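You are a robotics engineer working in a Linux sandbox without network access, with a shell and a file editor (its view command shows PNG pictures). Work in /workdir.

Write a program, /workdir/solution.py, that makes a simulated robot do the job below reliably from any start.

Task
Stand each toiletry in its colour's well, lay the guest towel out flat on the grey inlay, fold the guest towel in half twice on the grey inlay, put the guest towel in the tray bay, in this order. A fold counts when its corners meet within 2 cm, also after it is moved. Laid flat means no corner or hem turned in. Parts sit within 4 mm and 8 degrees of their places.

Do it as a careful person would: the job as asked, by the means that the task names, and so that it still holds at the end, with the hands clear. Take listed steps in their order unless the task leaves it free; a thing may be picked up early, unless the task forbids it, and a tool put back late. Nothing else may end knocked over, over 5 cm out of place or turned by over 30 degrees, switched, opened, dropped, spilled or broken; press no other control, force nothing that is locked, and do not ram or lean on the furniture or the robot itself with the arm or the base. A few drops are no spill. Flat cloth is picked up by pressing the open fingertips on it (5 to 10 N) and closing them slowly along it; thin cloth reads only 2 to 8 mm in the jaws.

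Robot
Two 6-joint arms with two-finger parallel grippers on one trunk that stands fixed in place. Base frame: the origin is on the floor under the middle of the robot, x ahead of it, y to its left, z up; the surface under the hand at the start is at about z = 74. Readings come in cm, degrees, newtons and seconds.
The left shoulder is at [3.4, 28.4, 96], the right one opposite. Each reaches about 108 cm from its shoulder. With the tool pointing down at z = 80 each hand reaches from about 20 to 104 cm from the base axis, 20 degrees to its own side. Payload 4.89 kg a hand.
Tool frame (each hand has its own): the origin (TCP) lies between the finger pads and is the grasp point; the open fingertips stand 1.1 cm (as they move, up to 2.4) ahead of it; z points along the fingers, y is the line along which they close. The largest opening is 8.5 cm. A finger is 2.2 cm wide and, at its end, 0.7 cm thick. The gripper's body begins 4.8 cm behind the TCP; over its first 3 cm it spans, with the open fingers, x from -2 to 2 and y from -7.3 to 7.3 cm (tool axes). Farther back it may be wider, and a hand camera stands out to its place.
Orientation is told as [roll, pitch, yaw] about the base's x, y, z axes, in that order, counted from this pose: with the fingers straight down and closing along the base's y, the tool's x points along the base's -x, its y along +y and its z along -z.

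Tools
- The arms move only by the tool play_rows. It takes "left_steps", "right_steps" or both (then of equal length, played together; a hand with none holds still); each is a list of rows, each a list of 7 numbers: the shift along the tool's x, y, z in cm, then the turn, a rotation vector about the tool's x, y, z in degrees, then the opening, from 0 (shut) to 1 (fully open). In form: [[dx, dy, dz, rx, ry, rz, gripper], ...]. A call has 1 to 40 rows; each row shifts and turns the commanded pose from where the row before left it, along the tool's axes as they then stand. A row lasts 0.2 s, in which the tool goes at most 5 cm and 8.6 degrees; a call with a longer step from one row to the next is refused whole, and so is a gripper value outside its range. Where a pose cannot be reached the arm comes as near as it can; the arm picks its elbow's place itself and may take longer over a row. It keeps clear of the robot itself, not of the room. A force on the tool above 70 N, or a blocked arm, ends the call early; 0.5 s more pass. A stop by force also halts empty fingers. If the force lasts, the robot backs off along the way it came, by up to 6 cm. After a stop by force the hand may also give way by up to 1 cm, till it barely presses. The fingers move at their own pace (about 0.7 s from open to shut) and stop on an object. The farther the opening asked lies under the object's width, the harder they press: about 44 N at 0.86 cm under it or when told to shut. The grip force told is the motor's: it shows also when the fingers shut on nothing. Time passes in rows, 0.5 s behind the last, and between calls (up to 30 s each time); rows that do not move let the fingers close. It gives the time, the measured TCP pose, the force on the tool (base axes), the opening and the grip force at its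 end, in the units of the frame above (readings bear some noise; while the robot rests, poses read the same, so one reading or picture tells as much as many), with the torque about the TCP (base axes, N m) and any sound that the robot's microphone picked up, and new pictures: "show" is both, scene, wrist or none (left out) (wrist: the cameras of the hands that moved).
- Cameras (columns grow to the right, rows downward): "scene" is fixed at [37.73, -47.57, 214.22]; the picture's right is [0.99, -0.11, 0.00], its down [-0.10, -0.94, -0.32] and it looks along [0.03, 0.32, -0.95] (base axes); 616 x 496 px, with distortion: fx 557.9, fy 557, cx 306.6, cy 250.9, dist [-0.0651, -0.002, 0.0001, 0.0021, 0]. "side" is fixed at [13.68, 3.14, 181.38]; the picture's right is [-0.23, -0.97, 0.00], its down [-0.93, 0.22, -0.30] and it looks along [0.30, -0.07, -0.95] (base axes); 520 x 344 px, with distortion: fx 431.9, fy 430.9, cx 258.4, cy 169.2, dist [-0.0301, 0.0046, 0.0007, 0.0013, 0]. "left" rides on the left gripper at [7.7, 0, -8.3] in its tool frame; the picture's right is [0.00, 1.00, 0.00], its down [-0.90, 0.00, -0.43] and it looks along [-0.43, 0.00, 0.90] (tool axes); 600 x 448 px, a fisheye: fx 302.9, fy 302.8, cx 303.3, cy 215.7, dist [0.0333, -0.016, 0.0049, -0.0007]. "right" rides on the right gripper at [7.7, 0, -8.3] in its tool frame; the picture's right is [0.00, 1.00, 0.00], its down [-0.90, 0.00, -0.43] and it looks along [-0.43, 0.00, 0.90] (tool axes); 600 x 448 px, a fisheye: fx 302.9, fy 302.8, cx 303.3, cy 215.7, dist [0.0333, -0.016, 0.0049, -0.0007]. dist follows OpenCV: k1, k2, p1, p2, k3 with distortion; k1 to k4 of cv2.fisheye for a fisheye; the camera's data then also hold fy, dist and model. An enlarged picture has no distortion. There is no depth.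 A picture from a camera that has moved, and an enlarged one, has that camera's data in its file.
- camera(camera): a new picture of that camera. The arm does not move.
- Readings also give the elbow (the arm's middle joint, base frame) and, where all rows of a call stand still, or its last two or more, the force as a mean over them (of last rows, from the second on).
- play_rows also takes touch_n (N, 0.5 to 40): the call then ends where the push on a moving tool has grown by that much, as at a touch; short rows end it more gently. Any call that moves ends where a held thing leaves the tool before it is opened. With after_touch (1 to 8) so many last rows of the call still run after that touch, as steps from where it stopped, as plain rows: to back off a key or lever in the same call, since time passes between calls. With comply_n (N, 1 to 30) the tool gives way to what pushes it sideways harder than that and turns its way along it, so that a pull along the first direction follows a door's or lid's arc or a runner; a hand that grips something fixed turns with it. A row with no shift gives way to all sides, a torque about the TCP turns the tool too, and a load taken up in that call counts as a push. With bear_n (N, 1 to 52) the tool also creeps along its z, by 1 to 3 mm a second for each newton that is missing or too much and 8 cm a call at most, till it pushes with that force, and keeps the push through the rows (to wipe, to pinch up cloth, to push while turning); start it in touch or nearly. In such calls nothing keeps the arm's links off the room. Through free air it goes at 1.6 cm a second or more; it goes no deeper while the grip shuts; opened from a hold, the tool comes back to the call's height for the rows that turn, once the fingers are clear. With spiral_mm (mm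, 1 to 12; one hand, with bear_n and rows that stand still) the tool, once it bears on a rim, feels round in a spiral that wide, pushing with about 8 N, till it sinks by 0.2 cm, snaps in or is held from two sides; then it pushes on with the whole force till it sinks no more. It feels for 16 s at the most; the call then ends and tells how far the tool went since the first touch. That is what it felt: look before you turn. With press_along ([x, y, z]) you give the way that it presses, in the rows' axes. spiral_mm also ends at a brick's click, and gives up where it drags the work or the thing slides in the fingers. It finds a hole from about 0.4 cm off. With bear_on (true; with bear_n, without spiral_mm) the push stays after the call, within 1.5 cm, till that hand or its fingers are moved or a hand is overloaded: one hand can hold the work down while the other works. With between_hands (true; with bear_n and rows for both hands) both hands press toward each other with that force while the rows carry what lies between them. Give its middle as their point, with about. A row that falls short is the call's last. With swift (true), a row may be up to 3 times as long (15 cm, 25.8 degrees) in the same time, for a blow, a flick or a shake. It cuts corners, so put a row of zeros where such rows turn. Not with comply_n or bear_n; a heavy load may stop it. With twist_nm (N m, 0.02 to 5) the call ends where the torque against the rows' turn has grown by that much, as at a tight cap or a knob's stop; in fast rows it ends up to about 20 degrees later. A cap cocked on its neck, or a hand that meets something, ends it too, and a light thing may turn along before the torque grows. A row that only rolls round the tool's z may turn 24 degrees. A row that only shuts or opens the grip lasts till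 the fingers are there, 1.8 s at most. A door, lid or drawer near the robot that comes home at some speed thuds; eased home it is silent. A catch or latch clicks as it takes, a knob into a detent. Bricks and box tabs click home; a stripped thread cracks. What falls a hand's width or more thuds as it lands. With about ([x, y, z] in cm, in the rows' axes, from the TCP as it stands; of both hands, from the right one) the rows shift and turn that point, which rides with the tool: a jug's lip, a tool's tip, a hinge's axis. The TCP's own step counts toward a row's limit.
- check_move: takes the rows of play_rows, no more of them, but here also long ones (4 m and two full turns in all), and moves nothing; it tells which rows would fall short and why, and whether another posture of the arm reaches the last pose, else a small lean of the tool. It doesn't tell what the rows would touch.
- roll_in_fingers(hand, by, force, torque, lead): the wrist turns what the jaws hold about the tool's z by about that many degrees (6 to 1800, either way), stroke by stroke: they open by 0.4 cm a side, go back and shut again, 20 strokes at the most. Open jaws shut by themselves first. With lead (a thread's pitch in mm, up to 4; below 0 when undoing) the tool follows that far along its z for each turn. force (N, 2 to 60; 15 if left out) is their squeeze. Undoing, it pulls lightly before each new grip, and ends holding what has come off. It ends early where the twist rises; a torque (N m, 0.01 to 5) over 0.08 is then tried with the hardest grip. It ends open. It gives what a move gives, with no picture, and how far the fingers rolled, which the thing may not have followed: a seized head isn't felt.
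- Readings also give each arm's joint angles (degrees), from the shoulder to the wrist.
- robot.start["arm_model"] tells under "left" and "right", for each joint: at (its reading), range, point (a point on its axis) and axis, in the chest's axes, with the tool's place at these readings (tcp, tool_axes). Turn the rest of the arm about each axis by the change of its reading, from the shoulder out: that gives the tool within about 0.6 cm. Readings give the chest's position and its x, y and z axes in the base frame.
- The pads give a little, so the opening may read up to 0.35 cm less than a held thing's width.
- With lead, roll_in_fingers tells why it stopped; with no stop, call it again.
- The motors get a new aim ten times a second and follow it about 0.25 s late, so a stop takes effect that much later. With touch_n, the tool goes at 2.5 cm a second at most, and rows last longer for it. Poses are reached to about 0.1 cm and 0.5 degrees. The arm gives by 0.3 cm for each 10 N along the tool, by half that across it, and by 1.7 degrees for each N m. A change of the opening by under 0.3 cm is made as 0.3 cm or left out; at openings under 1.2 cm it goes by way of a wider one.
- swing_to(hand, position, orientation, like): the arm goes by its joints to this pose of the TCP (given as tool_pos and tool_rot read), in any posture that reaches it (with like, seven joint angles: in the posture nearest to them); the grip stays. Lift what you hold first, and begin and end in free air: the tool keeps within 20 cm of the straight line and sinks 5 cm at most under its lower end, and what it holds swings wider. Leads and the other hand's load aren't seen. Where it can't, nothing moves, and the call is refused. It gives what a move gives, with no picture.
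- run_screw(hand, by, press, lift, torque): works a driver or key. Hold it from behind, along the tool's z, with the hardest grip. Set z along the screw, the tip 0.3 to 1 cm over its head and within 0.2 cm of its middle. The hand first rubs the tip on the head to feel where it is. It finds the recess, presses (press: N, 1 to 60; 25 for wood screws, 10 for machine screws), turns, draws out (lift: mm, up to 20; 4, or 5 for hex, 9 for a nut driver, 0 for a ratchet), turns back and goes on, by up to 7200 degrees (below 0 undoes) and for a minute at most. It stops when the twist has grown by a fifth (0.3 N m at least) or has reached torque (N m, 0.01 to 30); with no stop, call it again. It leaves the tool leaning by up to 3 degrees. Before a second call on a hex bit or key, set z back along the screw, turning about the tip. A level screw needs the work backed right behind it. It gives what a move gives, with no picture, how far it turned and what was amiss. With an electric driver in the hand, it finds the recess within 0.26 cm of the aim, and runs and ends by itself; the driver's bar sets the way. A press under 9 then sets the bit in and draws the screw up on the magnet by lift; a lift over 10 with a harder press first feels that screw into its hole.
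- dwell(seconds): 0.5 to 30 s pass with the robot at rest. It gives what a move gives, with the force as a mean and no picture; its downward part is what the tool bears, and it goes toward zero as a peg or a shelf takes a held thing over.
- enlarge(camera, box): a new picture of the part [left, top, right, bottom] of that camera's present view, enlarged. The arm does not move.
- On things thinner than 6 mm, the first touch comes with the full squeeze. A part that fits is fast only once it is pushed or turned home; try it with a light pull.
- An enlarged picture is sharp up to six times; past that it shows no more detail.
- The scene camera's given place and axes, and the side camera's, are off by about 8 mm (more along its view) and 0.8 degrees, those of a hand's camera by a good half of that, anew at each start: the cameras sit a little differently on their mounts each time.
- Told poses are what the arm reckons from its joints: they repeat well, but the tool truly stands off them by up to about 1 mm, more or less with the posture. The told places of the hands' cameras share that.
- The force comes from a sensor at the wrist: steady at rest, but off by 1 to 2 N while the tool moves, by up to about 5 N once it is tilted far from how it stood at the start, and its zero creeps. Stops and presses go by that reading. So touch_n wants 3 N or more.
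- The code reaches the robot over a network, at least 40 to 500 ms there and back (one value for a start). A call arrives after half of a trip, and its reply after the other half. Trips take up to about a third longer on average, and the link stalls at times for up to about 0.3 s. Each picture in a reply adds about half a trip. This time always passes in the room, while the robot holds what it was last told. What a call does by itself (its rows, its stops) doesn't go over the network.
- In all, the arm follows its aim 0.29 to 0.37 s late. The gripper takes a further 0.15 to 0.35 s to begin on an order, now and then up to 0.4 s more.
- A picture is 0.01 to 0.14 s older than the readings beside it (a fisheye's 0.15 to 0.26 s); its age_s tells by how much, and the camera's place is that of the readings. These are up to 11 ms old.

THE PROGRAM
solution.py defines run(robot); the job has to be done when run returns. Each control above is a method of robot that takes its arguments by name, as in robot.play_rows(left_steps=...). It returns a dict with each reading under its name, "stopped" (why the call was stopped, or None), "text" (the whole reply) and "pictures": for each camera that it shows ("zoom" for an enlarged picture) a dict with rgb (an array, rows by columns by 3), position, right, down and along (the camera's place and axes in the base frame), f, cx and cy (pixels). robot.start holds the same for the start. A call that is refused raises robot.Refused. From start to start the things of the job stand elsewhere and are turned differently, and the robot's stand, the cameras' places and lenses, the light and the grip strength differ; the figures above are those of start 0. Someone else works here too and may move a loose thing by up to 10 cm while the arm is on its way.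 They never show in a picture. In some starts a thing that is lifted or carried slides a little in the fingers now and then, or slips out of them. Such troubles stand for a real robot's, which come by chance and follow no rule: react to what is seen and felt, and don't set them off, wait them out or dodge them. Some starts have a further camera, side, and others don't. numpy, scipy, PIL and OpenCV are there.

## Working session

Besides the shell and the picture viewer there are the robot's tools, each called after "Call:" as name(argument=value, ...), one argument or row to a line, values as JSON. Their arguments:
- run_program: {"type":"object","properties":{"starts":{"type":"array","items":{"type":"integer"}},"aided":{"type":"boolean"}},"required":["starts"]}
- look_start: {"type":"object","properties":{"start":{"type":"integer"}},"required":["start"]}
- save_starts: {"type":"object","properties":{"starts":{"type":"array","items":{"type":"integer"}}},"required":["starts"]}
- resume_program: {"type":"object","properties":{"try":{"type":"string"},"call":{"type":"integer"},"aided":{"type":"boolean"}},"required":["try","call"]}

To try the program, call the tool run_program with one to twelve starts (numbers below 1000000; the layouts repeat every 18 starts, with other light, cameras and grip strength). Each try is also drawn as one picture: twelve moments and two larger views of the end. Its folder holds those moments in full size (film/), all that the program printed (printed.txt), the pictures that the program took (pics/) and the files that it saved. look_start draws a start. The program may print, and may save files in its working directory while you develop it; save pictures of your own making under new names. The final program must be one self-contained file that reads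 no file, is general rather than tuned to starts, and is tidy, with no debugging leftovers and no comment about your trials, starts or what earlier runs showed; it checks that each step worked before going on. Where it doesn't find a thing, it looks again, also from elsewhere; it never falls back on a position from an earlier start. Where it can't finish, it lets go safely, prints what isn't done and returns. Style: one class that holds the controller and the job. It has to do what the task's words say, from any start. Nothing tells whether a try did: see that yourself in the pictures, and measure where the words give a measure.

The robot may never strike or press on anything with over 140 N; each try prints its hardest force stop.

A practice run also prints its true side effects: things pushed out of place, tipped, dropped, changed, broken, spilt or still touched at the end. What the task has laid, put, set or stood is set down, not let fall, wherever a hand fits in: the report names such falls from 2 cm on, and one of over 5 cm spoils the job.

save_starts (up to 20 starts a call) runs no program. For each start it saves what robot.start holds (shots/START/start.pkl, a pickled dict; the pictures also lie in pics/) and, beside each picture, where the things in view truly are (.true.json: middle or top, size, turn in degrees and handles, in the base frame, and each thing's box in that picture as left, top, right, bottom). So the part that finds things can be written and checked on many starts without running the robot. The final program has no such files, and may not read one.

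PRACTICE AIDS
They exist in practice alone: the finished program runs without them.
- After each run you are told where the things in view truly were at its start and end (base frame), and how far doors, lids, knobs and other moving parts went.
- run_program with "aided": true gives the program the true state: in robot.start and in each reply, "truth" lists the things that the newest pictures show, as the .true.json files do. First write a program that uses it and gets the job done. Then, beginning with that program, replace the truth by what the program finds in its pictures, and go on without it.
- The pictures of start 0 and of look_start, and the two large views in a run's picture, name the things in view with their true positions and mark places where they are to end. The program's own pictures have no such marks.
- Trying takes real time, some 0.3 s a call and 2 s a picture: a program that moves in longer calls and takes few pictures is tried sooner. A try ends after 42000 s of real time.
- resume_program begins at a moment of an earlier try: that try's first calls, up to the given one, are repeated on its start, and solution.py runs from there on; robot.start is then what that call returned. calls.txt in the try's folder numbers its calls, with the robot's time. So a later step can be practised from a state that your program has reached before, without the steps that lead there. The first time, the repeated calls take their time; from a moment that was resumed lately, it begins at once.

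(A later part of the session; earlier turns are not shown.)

Call:
run_program(
  starts=[18,19,20,21,22,23,24,25,26,27],
  aided=true,
)

```text
start 18: the program ran to its end; ended at 1032 s after 436 calls; force stops 0; side effects: none; picture: runs/035_start18/film.png
truly, at the start (base frame, cm): bath oil flask middle [52.5, 32.1, 78.7], turned 101.0 degrees; mouthwash flask middle [40.3, 25.9, 78.4], turned -7.0 degrees; hand cream flask middle [57.9, 37.6, 75.3], turned 169.0 degrees; bath salts jar middle [60.8, 25.8, 77.7], turned -121.0 degrees; sun lotion flask middle [71.9, 33.4, 75.2], turned -48.0 degrees; lip balm pot middle [47.9, 25.9, 77.3], turned -119.0 degrees; guest towel middle [65.1, -3.7, 76.3], its own corners [[61.4, -2.0, 74.3], [70.0, -14.5, 74.3], [75.3, -4.3, 74.3], [50.8, 3.0, 74.3]], 27% lying open; grey inlay top [56.0, -1.0, 74.0], turned -90.0 degrees; tray bay top [55.0, -38.1, 74.6], turned -90.0 degrees; work board middle [53.7, 27.9, 74.4], turned -100.0 degrees; bath tray middle [55.0, -41.5, 75.1], turned -90.0 degrees; letter box door of flat 5 middle [66.2, -64.6, 113.2], turned to 0.0 degrees (shut 0.0, open 88.0); letter flap of flat 7 middle [66.2, -64.6, 104.0], turned to -0.0 degrees (shut 0.0, open 80.0); letter box door of flat 7 middle [66.2, -64.6, 100.7], turned to 0.0 degrees (shut 0.0, open 88.0); letter flap of flat 5 middle [66.2, -64.6, 116.5], turned to -0.0 degrees (shut 0.0, open 80.0)
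truly, at the end (base frame, cm): bath oil flask middle [67.1, -50.4, 78.4], turned -24.0 degrees; mouthwash flask middle [62.2, -50.4, 78.1], turned -100.0 degrees; hand cream flask middle [57.3, -50.3, 78.0], turned -42.0 degrees; bath salts jar middle [52.4, -50.2, 77.4], turned 146.0 degrees; sun lotion flask middle [47.5, -50.2, 78.2], turned 132.0 degrees; lip balm pot middle [42.6, -50.0, 77.0], turned 56.0 degrees; guest towel middle [54.2, -38.8, 75.8], its own corners [[43.9, -46.3, 76.6], [43.6, -44.1, 77.8], [43.2, -44.4, 74.9], [43.4, -44.0, 76.7]], 27% lying open; grey inlay top [56.0, -1.0, 74.0], turned -90.0 degrees; tray bay top [55.1, -38.4, 74.6], turned -91.0 degrees; letter box lock of flat 7 middle [56.2, -66.0, 99.0], turned to 0.0 degrees (shut 0.0, open 90.0); bath tray middle [55.0, -41.8, 75.1], turned -91.0 degrees; letter box door of flat 7 middle [66.2, -64.6, 100.7], turned to 0.0 degrees (shut 0.0, open 88.0); letter flap of flat 7 middle [66.2, -64.6, 104.0], turned to -0.0 degrees (shut 0.0, open 80.0); letter box door of flat 8 middle [39.2, -64.6, 100.7], turned to 0.0 degrees (shut 0.0, open 88.0); work board middle [51.6, 28.1, 74.4], turned -100.0 degrees; letter box door of flat 5 middle [66.2, -64.6, 113.2], turned to 0.0 degrees (shut 0.0, open 88.0)
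truly, parts that move: letter box door of flat 5 turns from 0 (shut) to 88 (open) degrees: 0 at the start, 0 to 0 on the way, 0 at the end; letter flap of flat 7 turns from 0 (shut) to 80 (open) degrees: -0 at the start, -0 to -0 on the way, -0 at the end; letter box door of flat 7 turns from 0 (shut) to 88 (open) degrees: 0 at the start, 0 to 0 on the way, 0 at the end; letter flap of flat 5 turns from 0 (shut) to 80 (open) degrees: -0 at the start, -0 to -0 on the way, -0 at the end; letter box door of flat 8 turns from 0 (shut) to 88 (open) degrees: 0 at the start, 0 to 0 on the way, 0 at the end; letter box lock of flat 7 turns from 0 (shut) to 90 (open) degrees: 0 at the start, 0 to 0 on the way, 0 at the end
True fails 4 real 2110

start 19: the program ran to its end; ended at 871 s after 329 calls; force stops 0; side effects: none; picture: runs/035_start19/film.png
truly, at the start (base frame, cm): bath oil flask middle [47.9, 33.9, 78.7], turned -41.0 degrees; mouthwash flask middle [67.3, 19.0, 75.6], turned 177.0 degrees; hand cream flask middle [52.9, 21.6, 75.3], turned 0.0 degrees; bath salts jar middle [59.6, 35.8, 77.7], turned 21.0 degrees; sun lotion flask middle [68.3, 34.6, 78.5], turned -67.0 degrees; lip balm pot middle [40.7, 21.4, 75.5], turned 175.0 degrees; guest towel middle [60.8, 4.8, 76.4], its own corners [[56.9, 4.8, 74.3], [69.0, -3.5, 74.3], [69.6, 9.5, 74.3], [45.2, 7.0, 74.3]], 26% lying open; grey inlay top [56.0, -1.0, 74.0], turned -90.0 degrees; tray bay top [55.0, -38.1, 74.6], turned -90.0 degrees; work board middle [54.2, 30.5, 74.4], turned -90.0 degrees; bath tray middle [55.0, -41.5, 75.1], turned -90.0 degrees
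truly, at the end (base frame, cm): bath oil flask middle [67.1, -50.0, 78.4], turned -177.0 degrees; mouthwash flask middle [62.4, -50.0, 78.1], turned -101.0 degrees; hand cream flask middle [57.5, -50.0, 78.0], turned 78.0 degrees; bath salts jar middle [52.5, -50.0, 77.4], turned -114.0 degrees; sun lotion flask middle [47.5, -50.0, 78.2], turned 148.0 degrees; lip balm pot middle [42.8, -49.9, 77.0], turned 49.0 degrees; guest towel middle [54.3, -38.3, 75.8], its own corners [[43.0, -44.6, 76.8], [43.1, -45.3, 75.7], [44.7, -46.3, 75.3], [43.6, -44.4, 75.4]], 27% lying open; grey inlay top [56.0, -1.0, 74.0], turned -90.0 degrees; tray bay top [55.0, -38.0, 74.6], turned -90.0 degrees; letter box lock of flat 7 middle [56.2, -66.0, 99.0], turned to 0.0 degrees (shut 0.0, open 90.0); bath tray middle [55.0, -41.5, 75.1], turned -90.0 degrees; letter box door of flat 7 middle [66.2, -64.6, 100.7], turned to 0.0 degrees (shut 0.0, open 88.0); letter box door of flat 8 middle [39.2, -64.6, 100.7], turned to 0.0 degrees (shut 0.0, open 88.0); letter flap of flat 8 middle [39.2, -64.6, 104.0], turned to -0.0 degrees (shut 0.0, open 80.0); work board middle [54.2, 30.5, 74.4], turned -90.0 degrees; letter box door of flat 6 middle [39.2, -64.6, 113.2], turned to 0.0 degrees (shut 0.0, open 88.0)
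truly, parts that move: letter box door of flat 8 turns from 0 (shut) to 88 (open) degrees: 0 at the start, 0 to 0 on the way, 0 at the end; letter flap of flat 8 turns from 0 (shut) to 80 (open) degrees: -0 at the start, -0 to -0 on the way, -0 at the end; letter box door of flat 6 turns from 0 (shut) to 88 (open) degrees: 0 at the start, 0 to 0 on the way, 0 at the end; letter flap of flat 6 turns from 0 (shut) to 80 (open) degrees: -0 at the start, -0 to -0 on the way, -0 at the end; letter box door of flat 7 turns from 0 (shut) to 88 (open) degrees: 0 at the start, 0 to 0 on the way, 0 at the end; letter box lock of flat 8 turns from 0 (shut) to 90 (open) degrees: 0 at the start, 0 to 0 on the way, 0 at the end; letter box lock of flat 7 turns from 0 (shut) to 90 (open) degrees: 0 at the start, 0 to 0 on the way, 0 at the end; letter box lock of flat 6 turns from 0 (shut) to 90 (open) degrees: 0 at the start, 0 to 0 on the way, 0 at the end
True fails 1 real 1476

start 20: the program ran to its end; ended at 1167 s after 443 calls; force stops 0; side effects: none; picture: runs/035_start20/film.png
truly, at the start (base frame, cm): bath oil flask middle [56.0, 27.8, 78.7], turned -174.0 degrees; mouthwash flask middle [67.4, 32.8, 78.4], turned -118.0 degrees; hand cream flask middle [39.6, 27.2, 78.3], turned -12.0 degrees; bath salts jar middle [56.2, 39.4, 75.8], turned 8.0 degrees; sun lotion flask middle [50.9, 25.7, 78.5], turned 34.0 degrees; lip balm pot middle [51.3, 33.1, 77.3], turned 25.0 degrees; guest towel middle [54.6, 2.7, 76.2], its own corners [[50.7, 2.4, 74.3], [63.6, -4.8, 74.3], [65.9, 8.3, 74.3], [38.7, 3.6, 74.3]], 26% lying open; grey inlay top [56.0, -1.0, 74.0], turned -90.0 degrees; tray bay top [55.0, -38.1, 74.6], turned -90.0 degrees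; work board middle [53.8, 28.8, 74.4], turned -86.0 degrees; bath tray middle [55.0, -41.5, 75.1], turned -90.0 degrees; letter box door of flat 7 middle [66.2, -64.6, 100.7], turned to 0.0 degrees (shut 0.0, open 88.0); letter flap of flat 7 middle [66.2, -64.6, 104.0], turned to -0.0 degrees (shut 0.0, open 80.0); letter box lock of flat 7 middle [56.2, -66.0, 99.0], turned to 0.0 degrees (shut 0.0, open 90.0); letter box door of flat 5 middle [66.2, -64.6, 113.2], turned to 0.0 degrees (shut 0.0, open 88.0); letter box lock of flat 5 middle [56.2, -66.0, 111.5], turned to 0.0 degrees (shut 0.0, open 90.0)
truly, at the end (base frame, cm): bath oil flask middle [67.2, -49.9, 78.4], turned 157.0 degrees; mouthwash flask middle [62.5, -50.0, 78.1], turned 140.0 degrees; hand cream flask middle [57.5, -50.0, 78.0], turned -103.0 degrees; bath salts jar middle [52.5, -50.0, 77.4], turned 4.0 degrees; sun lotion flask middle [47.7, -50.0, 78.2], turned -42.0 degrees; lip balm pot middle [42.8, -50.1, 77.0], turned -73.0 degrees; guest towel middle [54.2, -38.5, 76.1], its own corners [[43.8, -40.2, 74.9], [42.9, -43.5, 75.8], [43.4, -45.4, 75.7], [43.5, -44.3, 77.6]], 24% lying open; grey inlay top [56.0, -1.0, 74.0], turned -90.0 degrees; tray bay top [55.0, -38.1, 74.6], turned -90.0 degrees; letter box lock of flat 7 middle [56.2, -66.0, 99.0], turned to 0.0 degrees (shut 0.0, open 90.0); bath tray middle [55.0, -41.5, 75.1], turned -90.0 degrees; letter box door of flat 7 middle [66.2, -64.6, 100.7], turned to 0.0 degrees (shut 0.0, open 88.0); letter flap of flat 7 middle [66.2, -64.6, 104.0], turned to -0.0 degrees (shut 0.0, open 80.0); letter box door of flat 8 middle [39.2, -64.6, 100.7], turned to 0.0 degrees (shut 0.0, open 88.0); letter flap of flat 8 middle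 [39.2, -64.6, 104.0], turned to -0.0 degrees (shut 0.0, open 80.0); letter box lock of flat 5 middle [56.2, -66.0, 111.5], turned to 0.0 degrees (shut 0.0, open 90.0)
truly, parts that move: letter box door of flat 7 turns from 0 (shut) to 88 (open) degrees: 0 at the start, 0 to 0 on the way, 0 at the end; letter flap of flat 7 turns from 0 (shut) to 80 (open) degrees: -0 at the start, -0 to -0 on the way, -0 at the end; letter box lock of flat 7 turns from 0 (shut) to 90 (open) degrees: 0 at the start, 0 to 0 on the way, 0 at the end; letter box door of flat 5 turns from 0 (shut) to 88 (open) degrees: 0 at the start, 0 to 0 on the way, 0 at the end; letter box lock of flat 5 turns from 0 (shut) to 90 (open) degrees: 0 at the start, 0 to 0 on the way, 0 at the end; letter box door of flat 8 turns from 0 (shut) to 88 (open) degrees: 0 at the start, 0 to 0 on the way, 0 at the end; letter flap of flat 8 turns from 0 (shut) to 80 (open) degrees: -0 at the start, -0 to -0 on the way, -0 at the end; letter box door of flat 6 turns from 0 (shut) to 88 (open) degrees: 0 at the start, 0 to 0 on the way, 0 at the end
True fails 3 real 2178

start 21: the program ran to its end; ended at 843 s after 354 calls; force stops 0; side effects: none; picture: runs/035_start21/film.png
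truly, at the start (base frame, cm): bath oil flask middle [58.7, 24.2, 75.4], turned -177.0 degrees; mouthwash flask middle [71.2, 24.3, 75.6], turned 0.0 degrees; hand cream flask middle [51.2, 34.6, 78.3], turned 51.0 degrees; bath salts jar middle [40.9, 39.1, 75.8], turned 90.0 degrees; sun lotion flask middle [50.0, 30.0, 78.5], turned -163.0 degrees; lip balm pot middle [59.4, 37.9, 77.3], turned -34.0 degrees; guest towel middle [63.6, 3.6, 76.4], its own corners [[59.4, 3.4, 74.3], [71.5, -4.9, 74.3], [73.5, 6.3, 74.3], [47.8, 4.5, 74.3]], 27% lying open; grey inlay top [61.0, 4.0, 74.0], turned -90.0 degrees; tray bay top [60.0, -33.1, 74.6], turned -90.0 degrees; work board middle [60.5, 34.8, 74.4], turned -90.0 degrees; bath tray middle [60.0, -36.5, 75.1], turned -90.0 degrees; letter box door of flat 7 middle [71.2, -59.6, 100.7], turned to 0.0 degrees (shut 0.0, open 88.0); letter flap of flat 7 middle [71.2, -59.6, 104.0], turned to -0.0 degrees (shut 0.0, open 80.0); letter box door of flat 5 middle [71.2, -59.6, 113.2], turned to 0.0 degrees (shut 0.0, open 88.0); letter box lock of flat 7 middle [61.2, -61.0, 99.0], turned to 0.0 degrees (shut 0.0, open 90.0); letter box lock of flat 5 middle [61.2, -61.0, 111.5], turned to 0.0 degrees (shut 0.0, open 90.0)
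truly, at the end (base frame, cm): bath oil flask middle [72.9, -45.0, 78.4], turned 72.0 degrees; mouthwash flask middle [67.9, -45.0, 78.1], turned -79.0 degrees; hand cream flask middle [63.2, -44.9, 78.0], turned -84.0 degrees; bath salts jar middle [58.2, -45.1, 77.4], turned 71.0 degrees; sun lotion flask middle [53.3, -45.1, 78.2], turned 92.0 degrees; lip balm pot middle [48.4, -45.2, 77.0], turned -151.0 degrees; guest towel middle [60.1, -33.6, 75.8], its own corners [[49.0, -39.9, 76.7], [50.0, -41.9, 76.1], [49.9, -41.7, 75.3], [50.4, -40.1, 74.9]], 27% lying open; grey inlay top [61.0, 4.0, 74.0], turned -90.0 degrees; tray bay top [60.5, -33.0, 74.6], turned -89.0 degrees; letter box lock of flat 7 middle [61.2, -61.0, 99.0], turned to 0.0 degrees (shut 0.0, open 90.0); bath tray middle [60.5, -36.5, 75.1], turned -89.0 degrees; letter box door of flat 7 middle [71.2, -59.6, 100.7], turned to 0.0 degrees (shut 0.0, open 88.0); letter flap of flat 7 middle [71.2, -59.6, 104.0], turned to -0.0 degrees (shut 0.0, open 80.0); letter box door of flat 8 middle [44.2, -59.6, 100.7], turned to 0.0 degrees (shut 0.0, open 88.0); letter flap of flat 8 middle [44.2, -59.6, 104.0], turned to -0.0 degrees (shut 0.0, open 80.0); letter box lock of flat 5 middle [61.2, -61.0, 111.5], turned to 0.0 degrees (shut 0.0, open 90.0)
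truly, parts that move: letter box door of flat 7 turns from 0 (shut) to 88 (open) degrees: 0 at the start, 0 to 0 on the way, 0 at the end; letter flap of flat 7 turns from 0 (shut) to 80 (open) degrees: -0 at the start, -0 to -0 on the way, -0 at the end; letter box door of flat 5 turns from 0 (shut) to 88 (open) degrees: 0 at the start, 0 to 0 on the way, 0 at the end; letter box lock of flat 7 turns from 0 (shut) to 90 (open) degrees: 0 at the start, 0 to 0 on the way, 0 at the end; letter box lock of flat 5 turns from 0 (shut) to 90 (open) degrees: 0 at the start, 0 to 0 on the way, 0 at the end; letter box door of flat 8 turns from 0 (shut) to 88 (open) degrees: 0 at the start, 0 to 0 on the way, 0 at the end; letter flap of flat 8 turns from 0 (shut) to 80 (open) degrees: -0 at the start, -0 to -0 on the way, -0 at the end; letter box door of flat 6 turns from 0 (shut) to 88 (open) degrees: 0 at the start, 0 to 0 on the way, 0 at the end
True fails 1 real 1346

start 22: the program ran to its end; ended at 984 s after 373 calls; force stops 0; side effects: none; picture: runs/035_start22/film.png
truly, at the start (base frame, cm): bath oil flask middle [48.4, 32.6, 78.7], turned 136.0 degrees; mouthwash flask middle [66.8, 18.4, 75.6], turned -2.0 degrees; hand cream flask middle [39.4, 30.8, 78.3], turned -172.0 degrees; bath salts jar middle [51.1, 25.3, 77.7], turned 112.0 degrees; sun lotion flask middle [56.3, 39.3, 75.2], turned -2.0 degrees; lip balm pot middle [44.1, 21.2, 75.5], turned -3.0 degrees; guest towel middle [55.7, 8.8, 76.2], its own corners [[51.8, 8.4, 74.3], [64.9, 1.2, 74.3], [66.8, 14.6, 74.3], [39.9, 9.5, 74.3]], 26% lying open; grey inlay top [56.0, -1.0, 74.0], turned -90.0 degrees; tray bay top [55.0, -38.1, 74.6], turned -90.0 degrees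; work board middle [53.6, 29.9, 74.4], turned -93.0 degrees; letter flap of flat 7 middle [66.2, -64.6, 104.0], turned to -0.0 degrees (shut 0.0, open 80.0); letter box door of flat 7 middle [66.2, -64.6, 100.7], turned to 0.0 degrees (shut 0.0, open 88.0); letter box door of flat 5 middle [66.2, -64.6, 113.2], turned to 0.0 degrees (shut 0.0, open 88.0); bath tray middle [55.0, -41.5, 75.1], turned -90.0 degrees; letter flap of flat 5 middle [66.2, -64.6, 116.5], turned to -0.0 degrees (shut 0.0, open 80.0); letter box lock of flat 5 middle [56.2, -66.0, 111.5], turned to 0.0 degrees (shut 0.0, open 90.0)
truly, at the end (base frame, cm): bath oil flask middle [67.4, -50.1, 78.4], turned 17.0 degrees; mouthwash flask middle [62.5, -50.1, 78.1], turned -58.0 degrees; hand cream flask middle [57.6, -50.0, 78.0], turned 99.0 degrees; bath salts jar middle [52.6, -50.0, 77.4], turned 23.0 degrees; sun lotion flask middle [47.7, -50.1, 78.2], turned 86.0 degrees; lip balm pot middle [42.9, -50.1, 77.0], turned 63.0 degrees; guest towel middle [54.3, -38.9, 75.7], its own corners [[44.0, -46.8, 75.8], [44.7, -45.3, 76.7], [44.2, -45.0, 74.9], [42.6, -46.2, 75.7]], 27% lying open; grey inlay top [56.0, -1.0, 74.0], turned -90.0 degrees; tray bay top [55.0, -38.1, 74.6], turned -90.0 degrees; letter box lock of flat 7 middle [56.2, -66.0, 99.0], turned to 0.0 degrees (shut 0.0, open 90.0); bath tray middle [55.1, -41.6, 75.1], turned -90.0 degrees; letter box door of flat 7 middle [66.2, -64.6, 100.7], turned to 0.0 degrees (shut 0.0, open 88.0); letter flap of flat 7 middle [66.2, -64.6, 104.0], turned to -0.0 degrees (shut 0.0, open 80.0); letter box door of flat 8 middle [39.2, -64.6, 100.7], turned to 0.0 degrees (shut 0.0, open 88.0); letter box lock of flat 5 middle [56.2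, -66.0, 111.5], turned to 0.0 degrees (shut 0.0, open 90.0); work board middle [52.3, 28.5, 74.4], turned -92.0 degrees
truly, parts that move: letter flap of flat 7 turns from 0 (shut) to 80 (open) degrees: -0 at the start, -0 to -0 on the way, -0 at the end; letter box door of flat 7 turns from 0 (shut) to 88 (open) degrees: 0 at the start, 0 to 0 on the way, 0 at the end; letter box door of flat 5 turns from 0 (shut) to 88 (open) degrees: 0 at the start, 0 to 0 on the way, 0 at the end; letter flap of flat 5 turns from 0 (shut) to 80 (open) degrees: -0 at the start, -0 to -0 on the way, -0 at the end; letter box lock of flat 5 turns from 0 (shut) to 90 (open) degrees: 0 at the start, 0 to 0 on the way, 0 at the end; letter box lock of flat 7 turns from 0 (shut) to 90 (open) degrees: 0 at the start, 0 to 0 on the way, 0 at the end; letter box door of flat 8 turns from 0 (shut) to 88 (open) degrees: 0 at the start, 0 to 0 on the way, 0 at the end
True fails 2 real 1750

start 23: the program ran to its end; ended at 886 s after 389 calls; force stops 0; side effects: none; picture: runs/035_start23/film.png
truly, at the start (base frame, cm): bath oil flask middle [36.8, 24.6, 75.4], turned 94.0 degrees; mouthwash flask middle [68.2, 23.3, 78.4], turned -86.0 degrees; hand cream flask middle [63.0, 35.0, 75.3], turned 3.0 degrees; bath salts jar middle [70.2, 29.3, 77.7], turned 92.0 degrees; sun lotion flask middle [58.6, 15.8, 75.2], turned 13.0 degrees; lip balm pot middle [47.5, 29.2, 77.3], turned -16.0 degrees; guest towel middle [61.9, -3.5, 76.2], its own corners [[58.0, -3.9, 74.3], [71.1, -11.1, 74.3], [73.1, 2.1, 74.3], [46.1, -3.0, 74.3]], 26% lying open; grey inlay top [56.0, -6.0, 74.0], turned -90.0 degrees; tray bay top [55.0, -43.1, 74.6], turned -90.0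 degrees; work board middle [55.6, 24.9, 74.4], turned -86.0 degrees; letter flap of flat 7 middle [66.2, -69.6, 104.0], turned to -0.0 degrees (shut 0.0, open 80.0); letter box door of flat 5 middle [66.2, -69.6, 113.2], turned to 0.0 degrees (shut 0.0, open 88.0); letter box door of flat 7 middle [66.2, -69.6, 100.7], turned to 0.0 degrees (shut 0.0, open 88.0); bath tray middle [55.0, -46.5, 75.1], turned -90.0 degrees; letter box lock of flat 7 middle [56.2, -71.0, 99.0], turned to 0.0 degrees (shut 0.0, open 90.0); letter flap of flat 8 middle [39.2, -69.6, 104.0], turned to -0.0 degrees (shut 0.0, open 80.0)
truly, at the end (base frame, cm): bath oil flask middle [67.3, -55.1, 78.4], turned -49.0 degrees; mouthwash flask middle [62.2, -55.0, 78.1], turned 168.0 degrees; hand cream flask middle [57.5, -55.1, 78.0], turned 11.0 degrees; bath salts jar middle [52.5, -55.1, 77.4], turned 48.0 degrees; sun lotion flask middle [47.5, -55.1, 78.2], turned 67.0 degrees; lip balm pot middle [42.8, -55.0, 77.0], turned -2.0 degrees; guest towel middle [54.2, -44.1, 76.0], its own corners [[42.7, -46.6, 74.9], [42.5, -50.7, 75.4], [43.5, -51.6, 75.4], [45.1, -50.0, 77.8]], 26% lying open; grey inlay top [56.0, -6.0, 74.0], turned -90.0 degrees; tray bay top [55.0, -43.1, 74.6], turned -90.0 degrees; letter box lock of flat 7 middle [56.2, -71.0, 99.0], turned to 0.0 degrees (shut 0.0, open 90.0); bath tray middle [55.0, -46.5, 75.1], turned -90.0 degrees; letter box door of flat 7 middle [66.2, -69.6, 100.7], turned to 0.0 degrees (shut 0.0, open 88.0); letter flap of flat 7 middle [66.2, -69.6, 104.0], turned to -0.0 degrees (shut 0.0, open 80.0); letter box door of flat 8 middle [39.2, -69.6, 100.7], turned to 0.0 degrees (shut 0.0, open 88.0); letter flap of flat 8 middle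 [39.2, -69.6, 104.0], turned to -0.0 degrees (shut 0.0, open 80.0); work board middle [55.6, 24.9, 74.4], turned -86.0 degrees
truly, parts that move: letter flap of flat 7 turns from 0 (shut) to 80 (open) degrees: -0 at the start, -0 to -0 on the way, -0 at the end; letter box door of flat 5 turns from 0 (shut) to 88 (open) degrees: 0 at the start, 0 to 0 on the way, 0 at the end; letter box door of flat 7 turns from 0 (shut) to 88 (open) degrees: 0 at the start, 0 to 0 on the way, 0 at the end; letter box lock of flat 7 turns from 0 (shut) to 90 (open) degrees: 0 at the start, 0 to 0 on the way, 0 at the end; letter flap of flat 8 turns from 0 (shut) to 80 (open) degrees: -0 at the start, -0 to -0 on the way, -0 at the end; letter box door of flat 8 turns from 0 (shut) to 88 (open) degrees: 0 at the start, 0 to 0 on the way, 0 at the end; letter box door of flat 6 turns from 0 (shut) to 88 (open) degrees: 0 at the start, 0 to 0 on the way, 0 at the end
True fails 2 real 1549

start 24: the program ran to its end; ended at 881 s after 387 calls; force stops 0; side effects: none; picture: runs/035_start24/film.png
truly, at the start (base frame, cm): bath oil flask middle [60.7, 41.7, 78.7], turned -131.0 degrees; mouthwash flask middle [74.7, 35.2, 78.4], turned -53.0 degrees; hand cream flask middle [56.3, 34.9, 78.3], turned 32.0 degrees; bath salts jar middle [67.2, 30.2, 77.7], turned 6.0 degrees; sun lotion flask middle [51.2, 35.8, 78.5], turned -8.0 degrees; lip balm pot middle [47.1, 37.7, 77.3], turned 87.0 degrees; guest towel middle [67.1, 5.2, 76.3], its own corners [[63.0, 4.8, 74.3], [74.7, -4.0, 74.3], [78.5, 9.2, 74.3], [52.8, 7.7, 74.3]], 26% lying open; grey inlay top [61.0, 4.0, 74.0], turned -90.0 degrees; tray bay top [60.0, -33.1, 74.6], turned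 -90.0 degrees; work board middle [60.3, 36.4, 74.4], turned -107.0 degrees; bath tray middle [60.0, -36.5, 75.1], turned -90.0 degrees; letter flap of flat 7 middle [71.2, -59.6, 104.0], turned to -0.0 degrees (shut 0.0, open 80.0); letter box lock of flat 7 middle [61.2, -61.0, 99.0], turned to 0.0 degrees (shut 0.0, open 90.0); letter box door of flat 7 middle [71.2, -59.6, 100.7], turned to 0.0 degrees (shut 0.0, open 88.0); letter box door of flat 5 middle [71.2, -59.6, 113.2], turned to 0.0 degrees (shut 0.0, open 88.0); letter box door of flat 8 middle [44.2, -59.6, 100.7], turned to 0.0 degrees (shut 0.0, open 88.0)
truly, at the end (base frame, cm): bath oil flask middle [72.4, -44.9, 78.4], turned 131.0 degrees; mouthwash flask middle [67.6, -45.0, 78.1], turned -129.0 degrees; hand cream flask middle [62.6, -45.0, 78.0], turned -42.0 degrees; bath salts jar middle [57.7, -45.0, 77.4], turned -69.0 degrees; sun lotion flask middle [52.9, -45.0, 78.2], turned -112.0 degrees; lip balm pot middle [48.0, -45.1, 77.0], turned -12.0 degrees; guest towel middle [59.7, -33.6, 75.9], its own corners [[51.0, -40.0, 76.8], [49.5, -41.8, 75.8], [47.7, -40.8, 75.7], [48.9, -40.1, 74.9]], 28% lying open; grey inlay top [61.0, 4.0, 74.0], turned -90.0 degrees; tray bay top [60.1, -33.1, 74.6], turned -90.0 degrees; letter box lock of flat 7 middle [61.2, -61.0, 99.0], turned to 0.0 degrees (shut 0.0, open 90.0); bath tray middle [60.1, -36.5, 75.1], turned -90.0 degrees; letter box door of flat 7 middle [71.2, -59.6, 100.7], turned to 0.0 degrees (shut 0.0, open 88.0); letter flap of flat 7 middle [71.2, -59.6, 104.0], turned to -0.0 degrees (shut 0.0, open 80.0); letter box door of flat 8 middle [44.2, -59.6, 100.7], turned to 0.0 degrees (shut 0.0, open 88.0); work board middle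 [57.7, 37.5, 74.4], turned -111.0 degrees
truly, parts that move: letter flap of flat 7 turns from 0 (shut) to 80 (open) degrees: -0 at the start, -0 to -0 on the way, -0 at the end; letter box lock of flat 7 turns from 0 (shut) to 90 (open) degrees: 0 at the start, 0 to 0 on the way, 0 at the end; letter box door of flat 7 turns from 0 (shut) to 88 (open) degrees: 0 at the start, 0 to 0 on the way, 0 at the end; letter box door of flat 5 turns from 0 (shut) to 88 (open) degrees: 0 at the start, 0 to 0 on the way, 0 at the end; letter box door of flat 8 turns from 0 (shut) to 88 (open) degrees: 0 at the start, 0 to 0 on the way, 0 at the end
True fails 1 real 1646

start 25: the program ran to its end; ended at 877 s after 361 calls; force stops 0; side effects: none; picture: runs/035_start25/film.png
truly, at the start (base frame, cm): bath oil flask middle [58.3, 28.8, 78.7], turned 75.0 degrees; mouthwash flask middle [70.1, 34.3, 78.4], turned 103.0 degrees; hand cream flask middle [37.8, 25.7, 75.3], turned 96.0 degrees; bath salts jar middle [70.5, 25.0, 77.7], turned -80.0 degrees; sun lotion flask middle [61.1, 23.5, 78.5], turned -70.0 degrees; lip balm pot middle [45.0, 35.0, 75.5], turned -174.0 degrees; guest towel middle [61.9, 4.5, 76.3], its own corners [[57.8, 4.7, 74.3], [69.3, -4.7, 74.3], [73.8, 8.1, 74.3], [46.2, 7.2, 74.3]], 26% lying open; grey inlay top [56.0, -1.0, 74.0], turned -90.0 degrees; tray bay top [55.0, -38.1, 74.6], turned -90.0 degrees; work board middle [56.1, 28.0, 74.4], turned -84.0 degrees; letter flap of flat 7 middle [66.2, -64.6, 104.0], turned to -0.0 degrees (shut 0.0, open 80.0); bath tray middle [55.0, -41.5, 75.1], turned -90.0 degrees; letter box door of flat 7 middle [66.2, -64.6, 100.7], turned to 0.0 degrees (shut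 0.0, open 88.0); letter box door of flat 5 middle [66.2, -64.6, 113.2], turned to 0.0 degrees (shut 0.0, open 88.0); letter flap of flat 5 middle [66.2, -64.6, 116.5], turned to -0.0 degrees (shut 0.0, open 80.0); letter box lock of flat 7 middle [56.2, -66.0, 99.0], turned to 0.0 degrees (shut 0.0, open 90.0)
truly, at the end (base frame, cm): bath oil flask middle [67.3, -50.2, 78.4], turned -46.0 degrees; mouthwash flask middle [62.5, -50.2, 78.1], turned -18.0 degrees; hand cream flask middle [57.6, -50.2, 78.0], turned 4.0 degrees; bath salts jar middle [52.7, -50.2, 77.4], turned -171.0 degrees; sun lotion flask middle [47.8, -50.2, 78.2], turned -149.0 degrees; lip balm pot middle [42.9, -50.2, 77.0], turned -124.0 degrees; guest towel middle [54.4, -39.2, 76.1], its own corners [[43.2, -44.8, 76.9], [43.9, -46.4, 75.6], [44.0, -46.2, 75.1], [45.2, -41.2, 74.8]], 26% lying open; grey inlay top [56.0, -1.0, 74.0], turned -90.0 degrees; tray bay top [55.0, -38.2, 74.6], turned -90.0 degrees; letter box lock of flat 7 middle [56.2, -66.0, 99.0], turned to 0.0 degrees (shut 0.0, open 90.0); bath tray middle [55.0, -41.6, 75.1], turned -90.0 degrees; letter box door of flat 7 middle [66.2, -64.6, 100.7], turned to 0.0 degrees (shut 0.0, open 88.0); letter flap of flat 7 middle [66.2, -64.6, 104.0], turned to -0.0 degrees (shut 0.0, open 80.0); letter box door of flat 8 middle [39.2, -64.6, 100.7], turned to 0.0 degrees (shut 0.0, open 88.0); letter flap of flat 8 middle [39.2, -64.6, 104.0], turned to -0.0 degrees (shut 0.0, open 80.0); letter box lock of flat 5 middle [56.2, -66.0, 111.5], turned to 0.0 degrees (shut 0.0, open 90.0)
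truly, parts that move: letter flap of flat 7 turns from 0 (shut) to 80 (open) degrees: -0 at the start, -0 to -0 on the way, -0 at the end; letter box door of flat 7 turns from 0 (shut) to 88 (open) degrees: 0 at the start, 0 to 0 on the way, 0 at the end; letter box door of flat 5 turns from 0 (shut) to 88 (open) degrees: 0 at the start, 0 to 0 on the way, 0 at the end; letter flap of flat 5 turns from 0 (shut) to 80 (open) degrees: -0 at the start, -0 to -0 on the way, -0 at the end; letter box lock of flat 7 turns from 0 (shut) to 90 (open) degrees: 0 at the start, 0 to 0 on the way, 0 at the end; letter box door of flat 8 turns from 0 (shut) to 88 (open) degrees: 0 at the start, 0 to 0 on the way, 0 at the end; letter flap of flat 8 turns from 0 (shut) to 80 (open) degrees: -0 at the start, -0 to -0 on the way, -0 at the end; letter box lock of flat 5 turns from 0 (shut) to 90 (open) degrees: 0 at the start, 0 to 0 on the way, 0 at the end
True fails 0 real 1526

start 26: the program ran to its end; ended at 934 s after 376 calls; force stops 0; side effects: none; picture: runs/035_start26/film.png
truly, at the start (base frame, cm): bath oil flask middle [48.4, 30.8, 78.7], turned -147.0 degrees; mouthwash flask middle [35.2, 22.9, 75.6], turned -64.0 degrees; hand cream flask middle [52.1, 25.6, 78.3], turned 118.0 degrees; bath salts jar middle [69.7, 35.8, 77.7], turned 45.0 degrees; sun lotion flask middle [42.4, 35.7, 78.5], turned -117.0 degrees; lip balm pot middle [57.9, 33.4, 77.3], turned -45.0 degrees; guest towel middle [60.2, 1.9, 76.3], its own corners [[56.2, 1.1, 74.3], [69.5, -5.1, 74.3], [69.2, 5.7, 74.3], [44.4, 1.1, 74.3]], 27% lying open; grey inlay top [56.0, -1.0, 74.0], turned -90.0 degrees; tray bay top [55.0, -38.1, 74.6], turned -90.0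 degrees; bath tray middle [55.0, -41.5, 75.1], turned -90.0 degrees; work board middle [55.0, 30.5, 74.4], turned -90.0 degrees; letter flap of flat 7 middle [66.2, -64.6, 104.0], turned to -0.0 degrees (shut 0.0, open 80.0); letter box door of flat 7 middle [66.2, -64.6, 100.7], turned to 0.0 degrees (shut 0.0, open 88.0); letter box lock of flat 7 middle [56.2, -66.0, 99.0], turned to 0.0 degrees (shut 0.0, open 90.0); letter flap of flat 8 middle [39.2, -64.6, 104.0], turned to -0.0 degrees (shut 0.0, open 80.0); letter box door of flat 8 middle [39.2, -64.6, 100.7], turned to 0.0 degrees (shut 0.0, open 88.0)
truly, at the end (base frame, cm): bath oil flask middle [67.3, -50.1, 78.4], turned 92.0 degrees; mouthwash flask middle [62.4, -50.1, 78.1], turned -154.0 degrees; hand cream flask middle [57.5, -50.2, 78.0], turned 26.0 degrees; bath salts jar middle [52.5, -50.2, 77.4], turned 49.0 degrees; sun lotion flask middle [47.6, -50.0, 78.2], turned -143.0 degrees; lip balm pot middle [42.8, -50.1, 77.0], turned -143.0 degrees; guest towel middle [54.1, -39.0, 76.0], its own corners [[43.0, -43.5, 77.7], [43.7, -45.5, 77.7], [43.8, -44.4, 74.9], [44.3, -41.5, 74.9]], 25% lying open; grey inlay top [56.0, -1.0, 74.0], turned -90.0 degrees; tray bay top [55.0, -38.1, 74.6], turned -90.0 degrees; letter box lock of flat 7 middle [56.2, -66.0, 99.0], turned to 0.0 degrees (shut 0.0, open 90.0); bath tray middle [55.0, -41.6, 75.1], turned -90.0 degrees; letter box door of flat 7 middle [66.2, -64.6, 100.7], turned to 0.0 degrees (shut 0.0, open 88.0); letter box door of flat 8 middle [39.2, -64.6, 100.7], turned to 0.0 degrees (shut 0.0, open 88.0); letter flap of flat 8 middle [39.2, -64.6, 104.0], turned to -0.0 degrees (shut 0.0, open 80.0); work board middle [55.0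, 30.5, 74.4], turned -90.0 degrees; letter box door of flat 6 middle [39.2, -64.6, 113.2], turned to 0.0 degrees (shut 0.0, open 88.0)
truly, parts that move: letter flap of flat 7 turns from 0 (shut) to 80 (open) degrees: -0 at the start, -0 to -0 on the way, -0 at the end; letter box door of flat 7 turns from 0 (shut) to 88 (open) degrees: 0 at the start, 0 to 0 on the way, 0 at the end; letter box lock of flat 7 turns from 0 (shut) to 90 (open) degrees: 0 at the start, 0 to 0 on the way, 0 at the end; letter flap of flat 8 turns from 0 (shut) to 80 (open) degrees: -0 at the start, -0 to -0 on the way, -0 at the end; letter box door of flat 8 turns from 0 (shut) to 88 (open) degrees: 0 at the start, 0 to 0 on the way, 0 at the end; letter box door of flat 6 turns from 0 (shut) to 88 (open) degrees: 0 at the start, 0 to 0 on the way, 0 at the end; letter box lock of flat 8 turns from 0 (shut) to 90 (open) degrees: 0 at the start, 0 to 0 on the way, 0 at the end; letter flap of flat 6 turns from 0 (shut) to 80 (open) degrees: -0 at the start, -0 to -0 on the way, -0 at the end
True fails 3 real 1610

start 27: the program ran to its end; ended at 901 s after 408 calls; force stops 0; side effects: none; picture: runs/035_start27/film.png
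truly, at the start (base frame, cm): bath oil flask middle [53.2, 35.2, 78.7], turned -39.0 degrees; mouthwash flask middle [45.3, 32.6, 78.4], turned 102.0 degrees; hand cream flask middle [60.8, 34.1, 78.3], turned -69.0 degrees; bath salts jar middle [60.3, 19.1, 75.8], turned -5.0 degrees; sun lotion flask middle [41.4, 27.0, 78.5], turned -125.0 degrees; lip balm pot middle [49.9, 25.7, 77.3], turned -22.0 degrees; guest towel middle [58.4, -3.2, 76.3], its own corners [[54.3, -3.3, 74.4], [66.2, -12.3, 74.3], [69.7, 1.4, 74.3], [42.6, -1.8, 74.3]], 26% lying open; grey inlay top [56.0, -1.0, 74.0], turned -90.0 degrees; tray bay top [55.0, -38.1, 74.6], turned -90.0 degrees; work board middle [53.0, 29.8, 74.4], turned -88.0 degrees; bath tray middle [55.0, -41.5, 75.1], turned -90.0 degrees; letter flap of flat 7 middle [66.2, -64.6, 104.0], turned to -0.0 degrees (shut 0.0, open 80.0); letter box door of flat 7 middle [66.2, -64.6, 100.7], turned to 0.0 degrees (shut 0.0, open 88.0); letter box door of flat 5 middle [66.2, -64.6, 113.2], turned to 0.0 degrees (shut 0.0, open 88.0); letter box lock of flat 7 middle [56.2, -66.0, 99.0], turned to 0.0 degrees (shut 0.0, open 90.0)
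truly, at the end (base frame, cm): bath oil flask middle [67.3, -50.0, 78.4], turned 172.0 degrees; mouthwash flask middle [62.4, -50.0, 78.1], turned 11.0 degrees; hand cream flask middle [57.6, -50.1, 78.0], turned 170.0 degrees; bath salts jar middle [52.6, -50.0, 77.4], turned 11.0 degrees; sun lotion flask middle [47.7, -50.1, 78.2], turned 160.0 degrees; lip balm pot middle [42.9, -50.1, 77.0], turned -127.0 degrees; guest towel middle [54.6, -38.8, 75.8], its own corners [[44.1, -45.6, 76.3], [44.4, -45.9, 75.8], [43.6, -46.0, 75.1], [43.1, -43.9, 75.2]], 27% lying open; grey inlay top [56.0, -1.0, 74.0], turned -90.0 degrees; tray bay top [55.1, -38.1, 74.6], turned -90.0 degrees; letter box lock of flat 7 middle [56.2, -66.0, 99.0], turned to 0.0 degrees (shut 0.0, open 90.0); bath tray middle [55.1, -41.5, 75.1], turned -90.0 degrees; letter box door of flat 7 middle [66.2, -64.6, 100.7], turned to 0.0 degrees (shut 0.0, open 88.0); letter flap of flat 7 middle [66.2, -64.6, 104.0], turned to -0.0 degrees (shut 0.0, open 80.0); letter box door of flat 8 middle [39.2, -64.6, 100.7], turned to 0.0 degrees (shut 0.0, open 88.0); letter flap of flat 8 middle [39.2, -64.6, 104.0], turned to -0.0 degrees (shut 0.0, open 80.0); work board middle [53.0, 29.8, 74.4], turned -88.0 degrees
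truly, parts that move: letter flap of flat 7 turns from 0 (shut) to 80 (open) degrees: -0 at the start, -0 to -0 on the way, -0 at the end; letter box door of flat 7 turns from 0 (shut) to 88 (open) degrees: 0 at the start, 0 to 0 on the way, 0 at the end; letter box door of flat 5 turns from 0 (shut) to 88 (open) degrees: 0 at the start, 0 to 0 on the way, 0 at the end; letter box lock of flat 7 turns from 0 (shut) to 90 (open) degrees: 0 at the start, 0 to 0 on the way, 0 at the end; letter box door of flat 8 turns from 0 (shut) to 88 (open) degrees: 0 at the start, 0 to 0 on the way, 0 at the end; letter flap of flat 8 turns from 0 (shut) to 80 (open) degrees: -0 at the start, -0 to -0 on the way, -0 at the end; letter box door of flat 6 turns from 0 (shut) to 88 (open) degrees: 0 at the start, 0 to 0 on the way, 0 at the end; letter box lock of flat 8 turns from 0 (shut) to 90 (open) degrees: 0 at the start, 0 to 0 on the way, 0 at the end
True fails 1 real 1906
```

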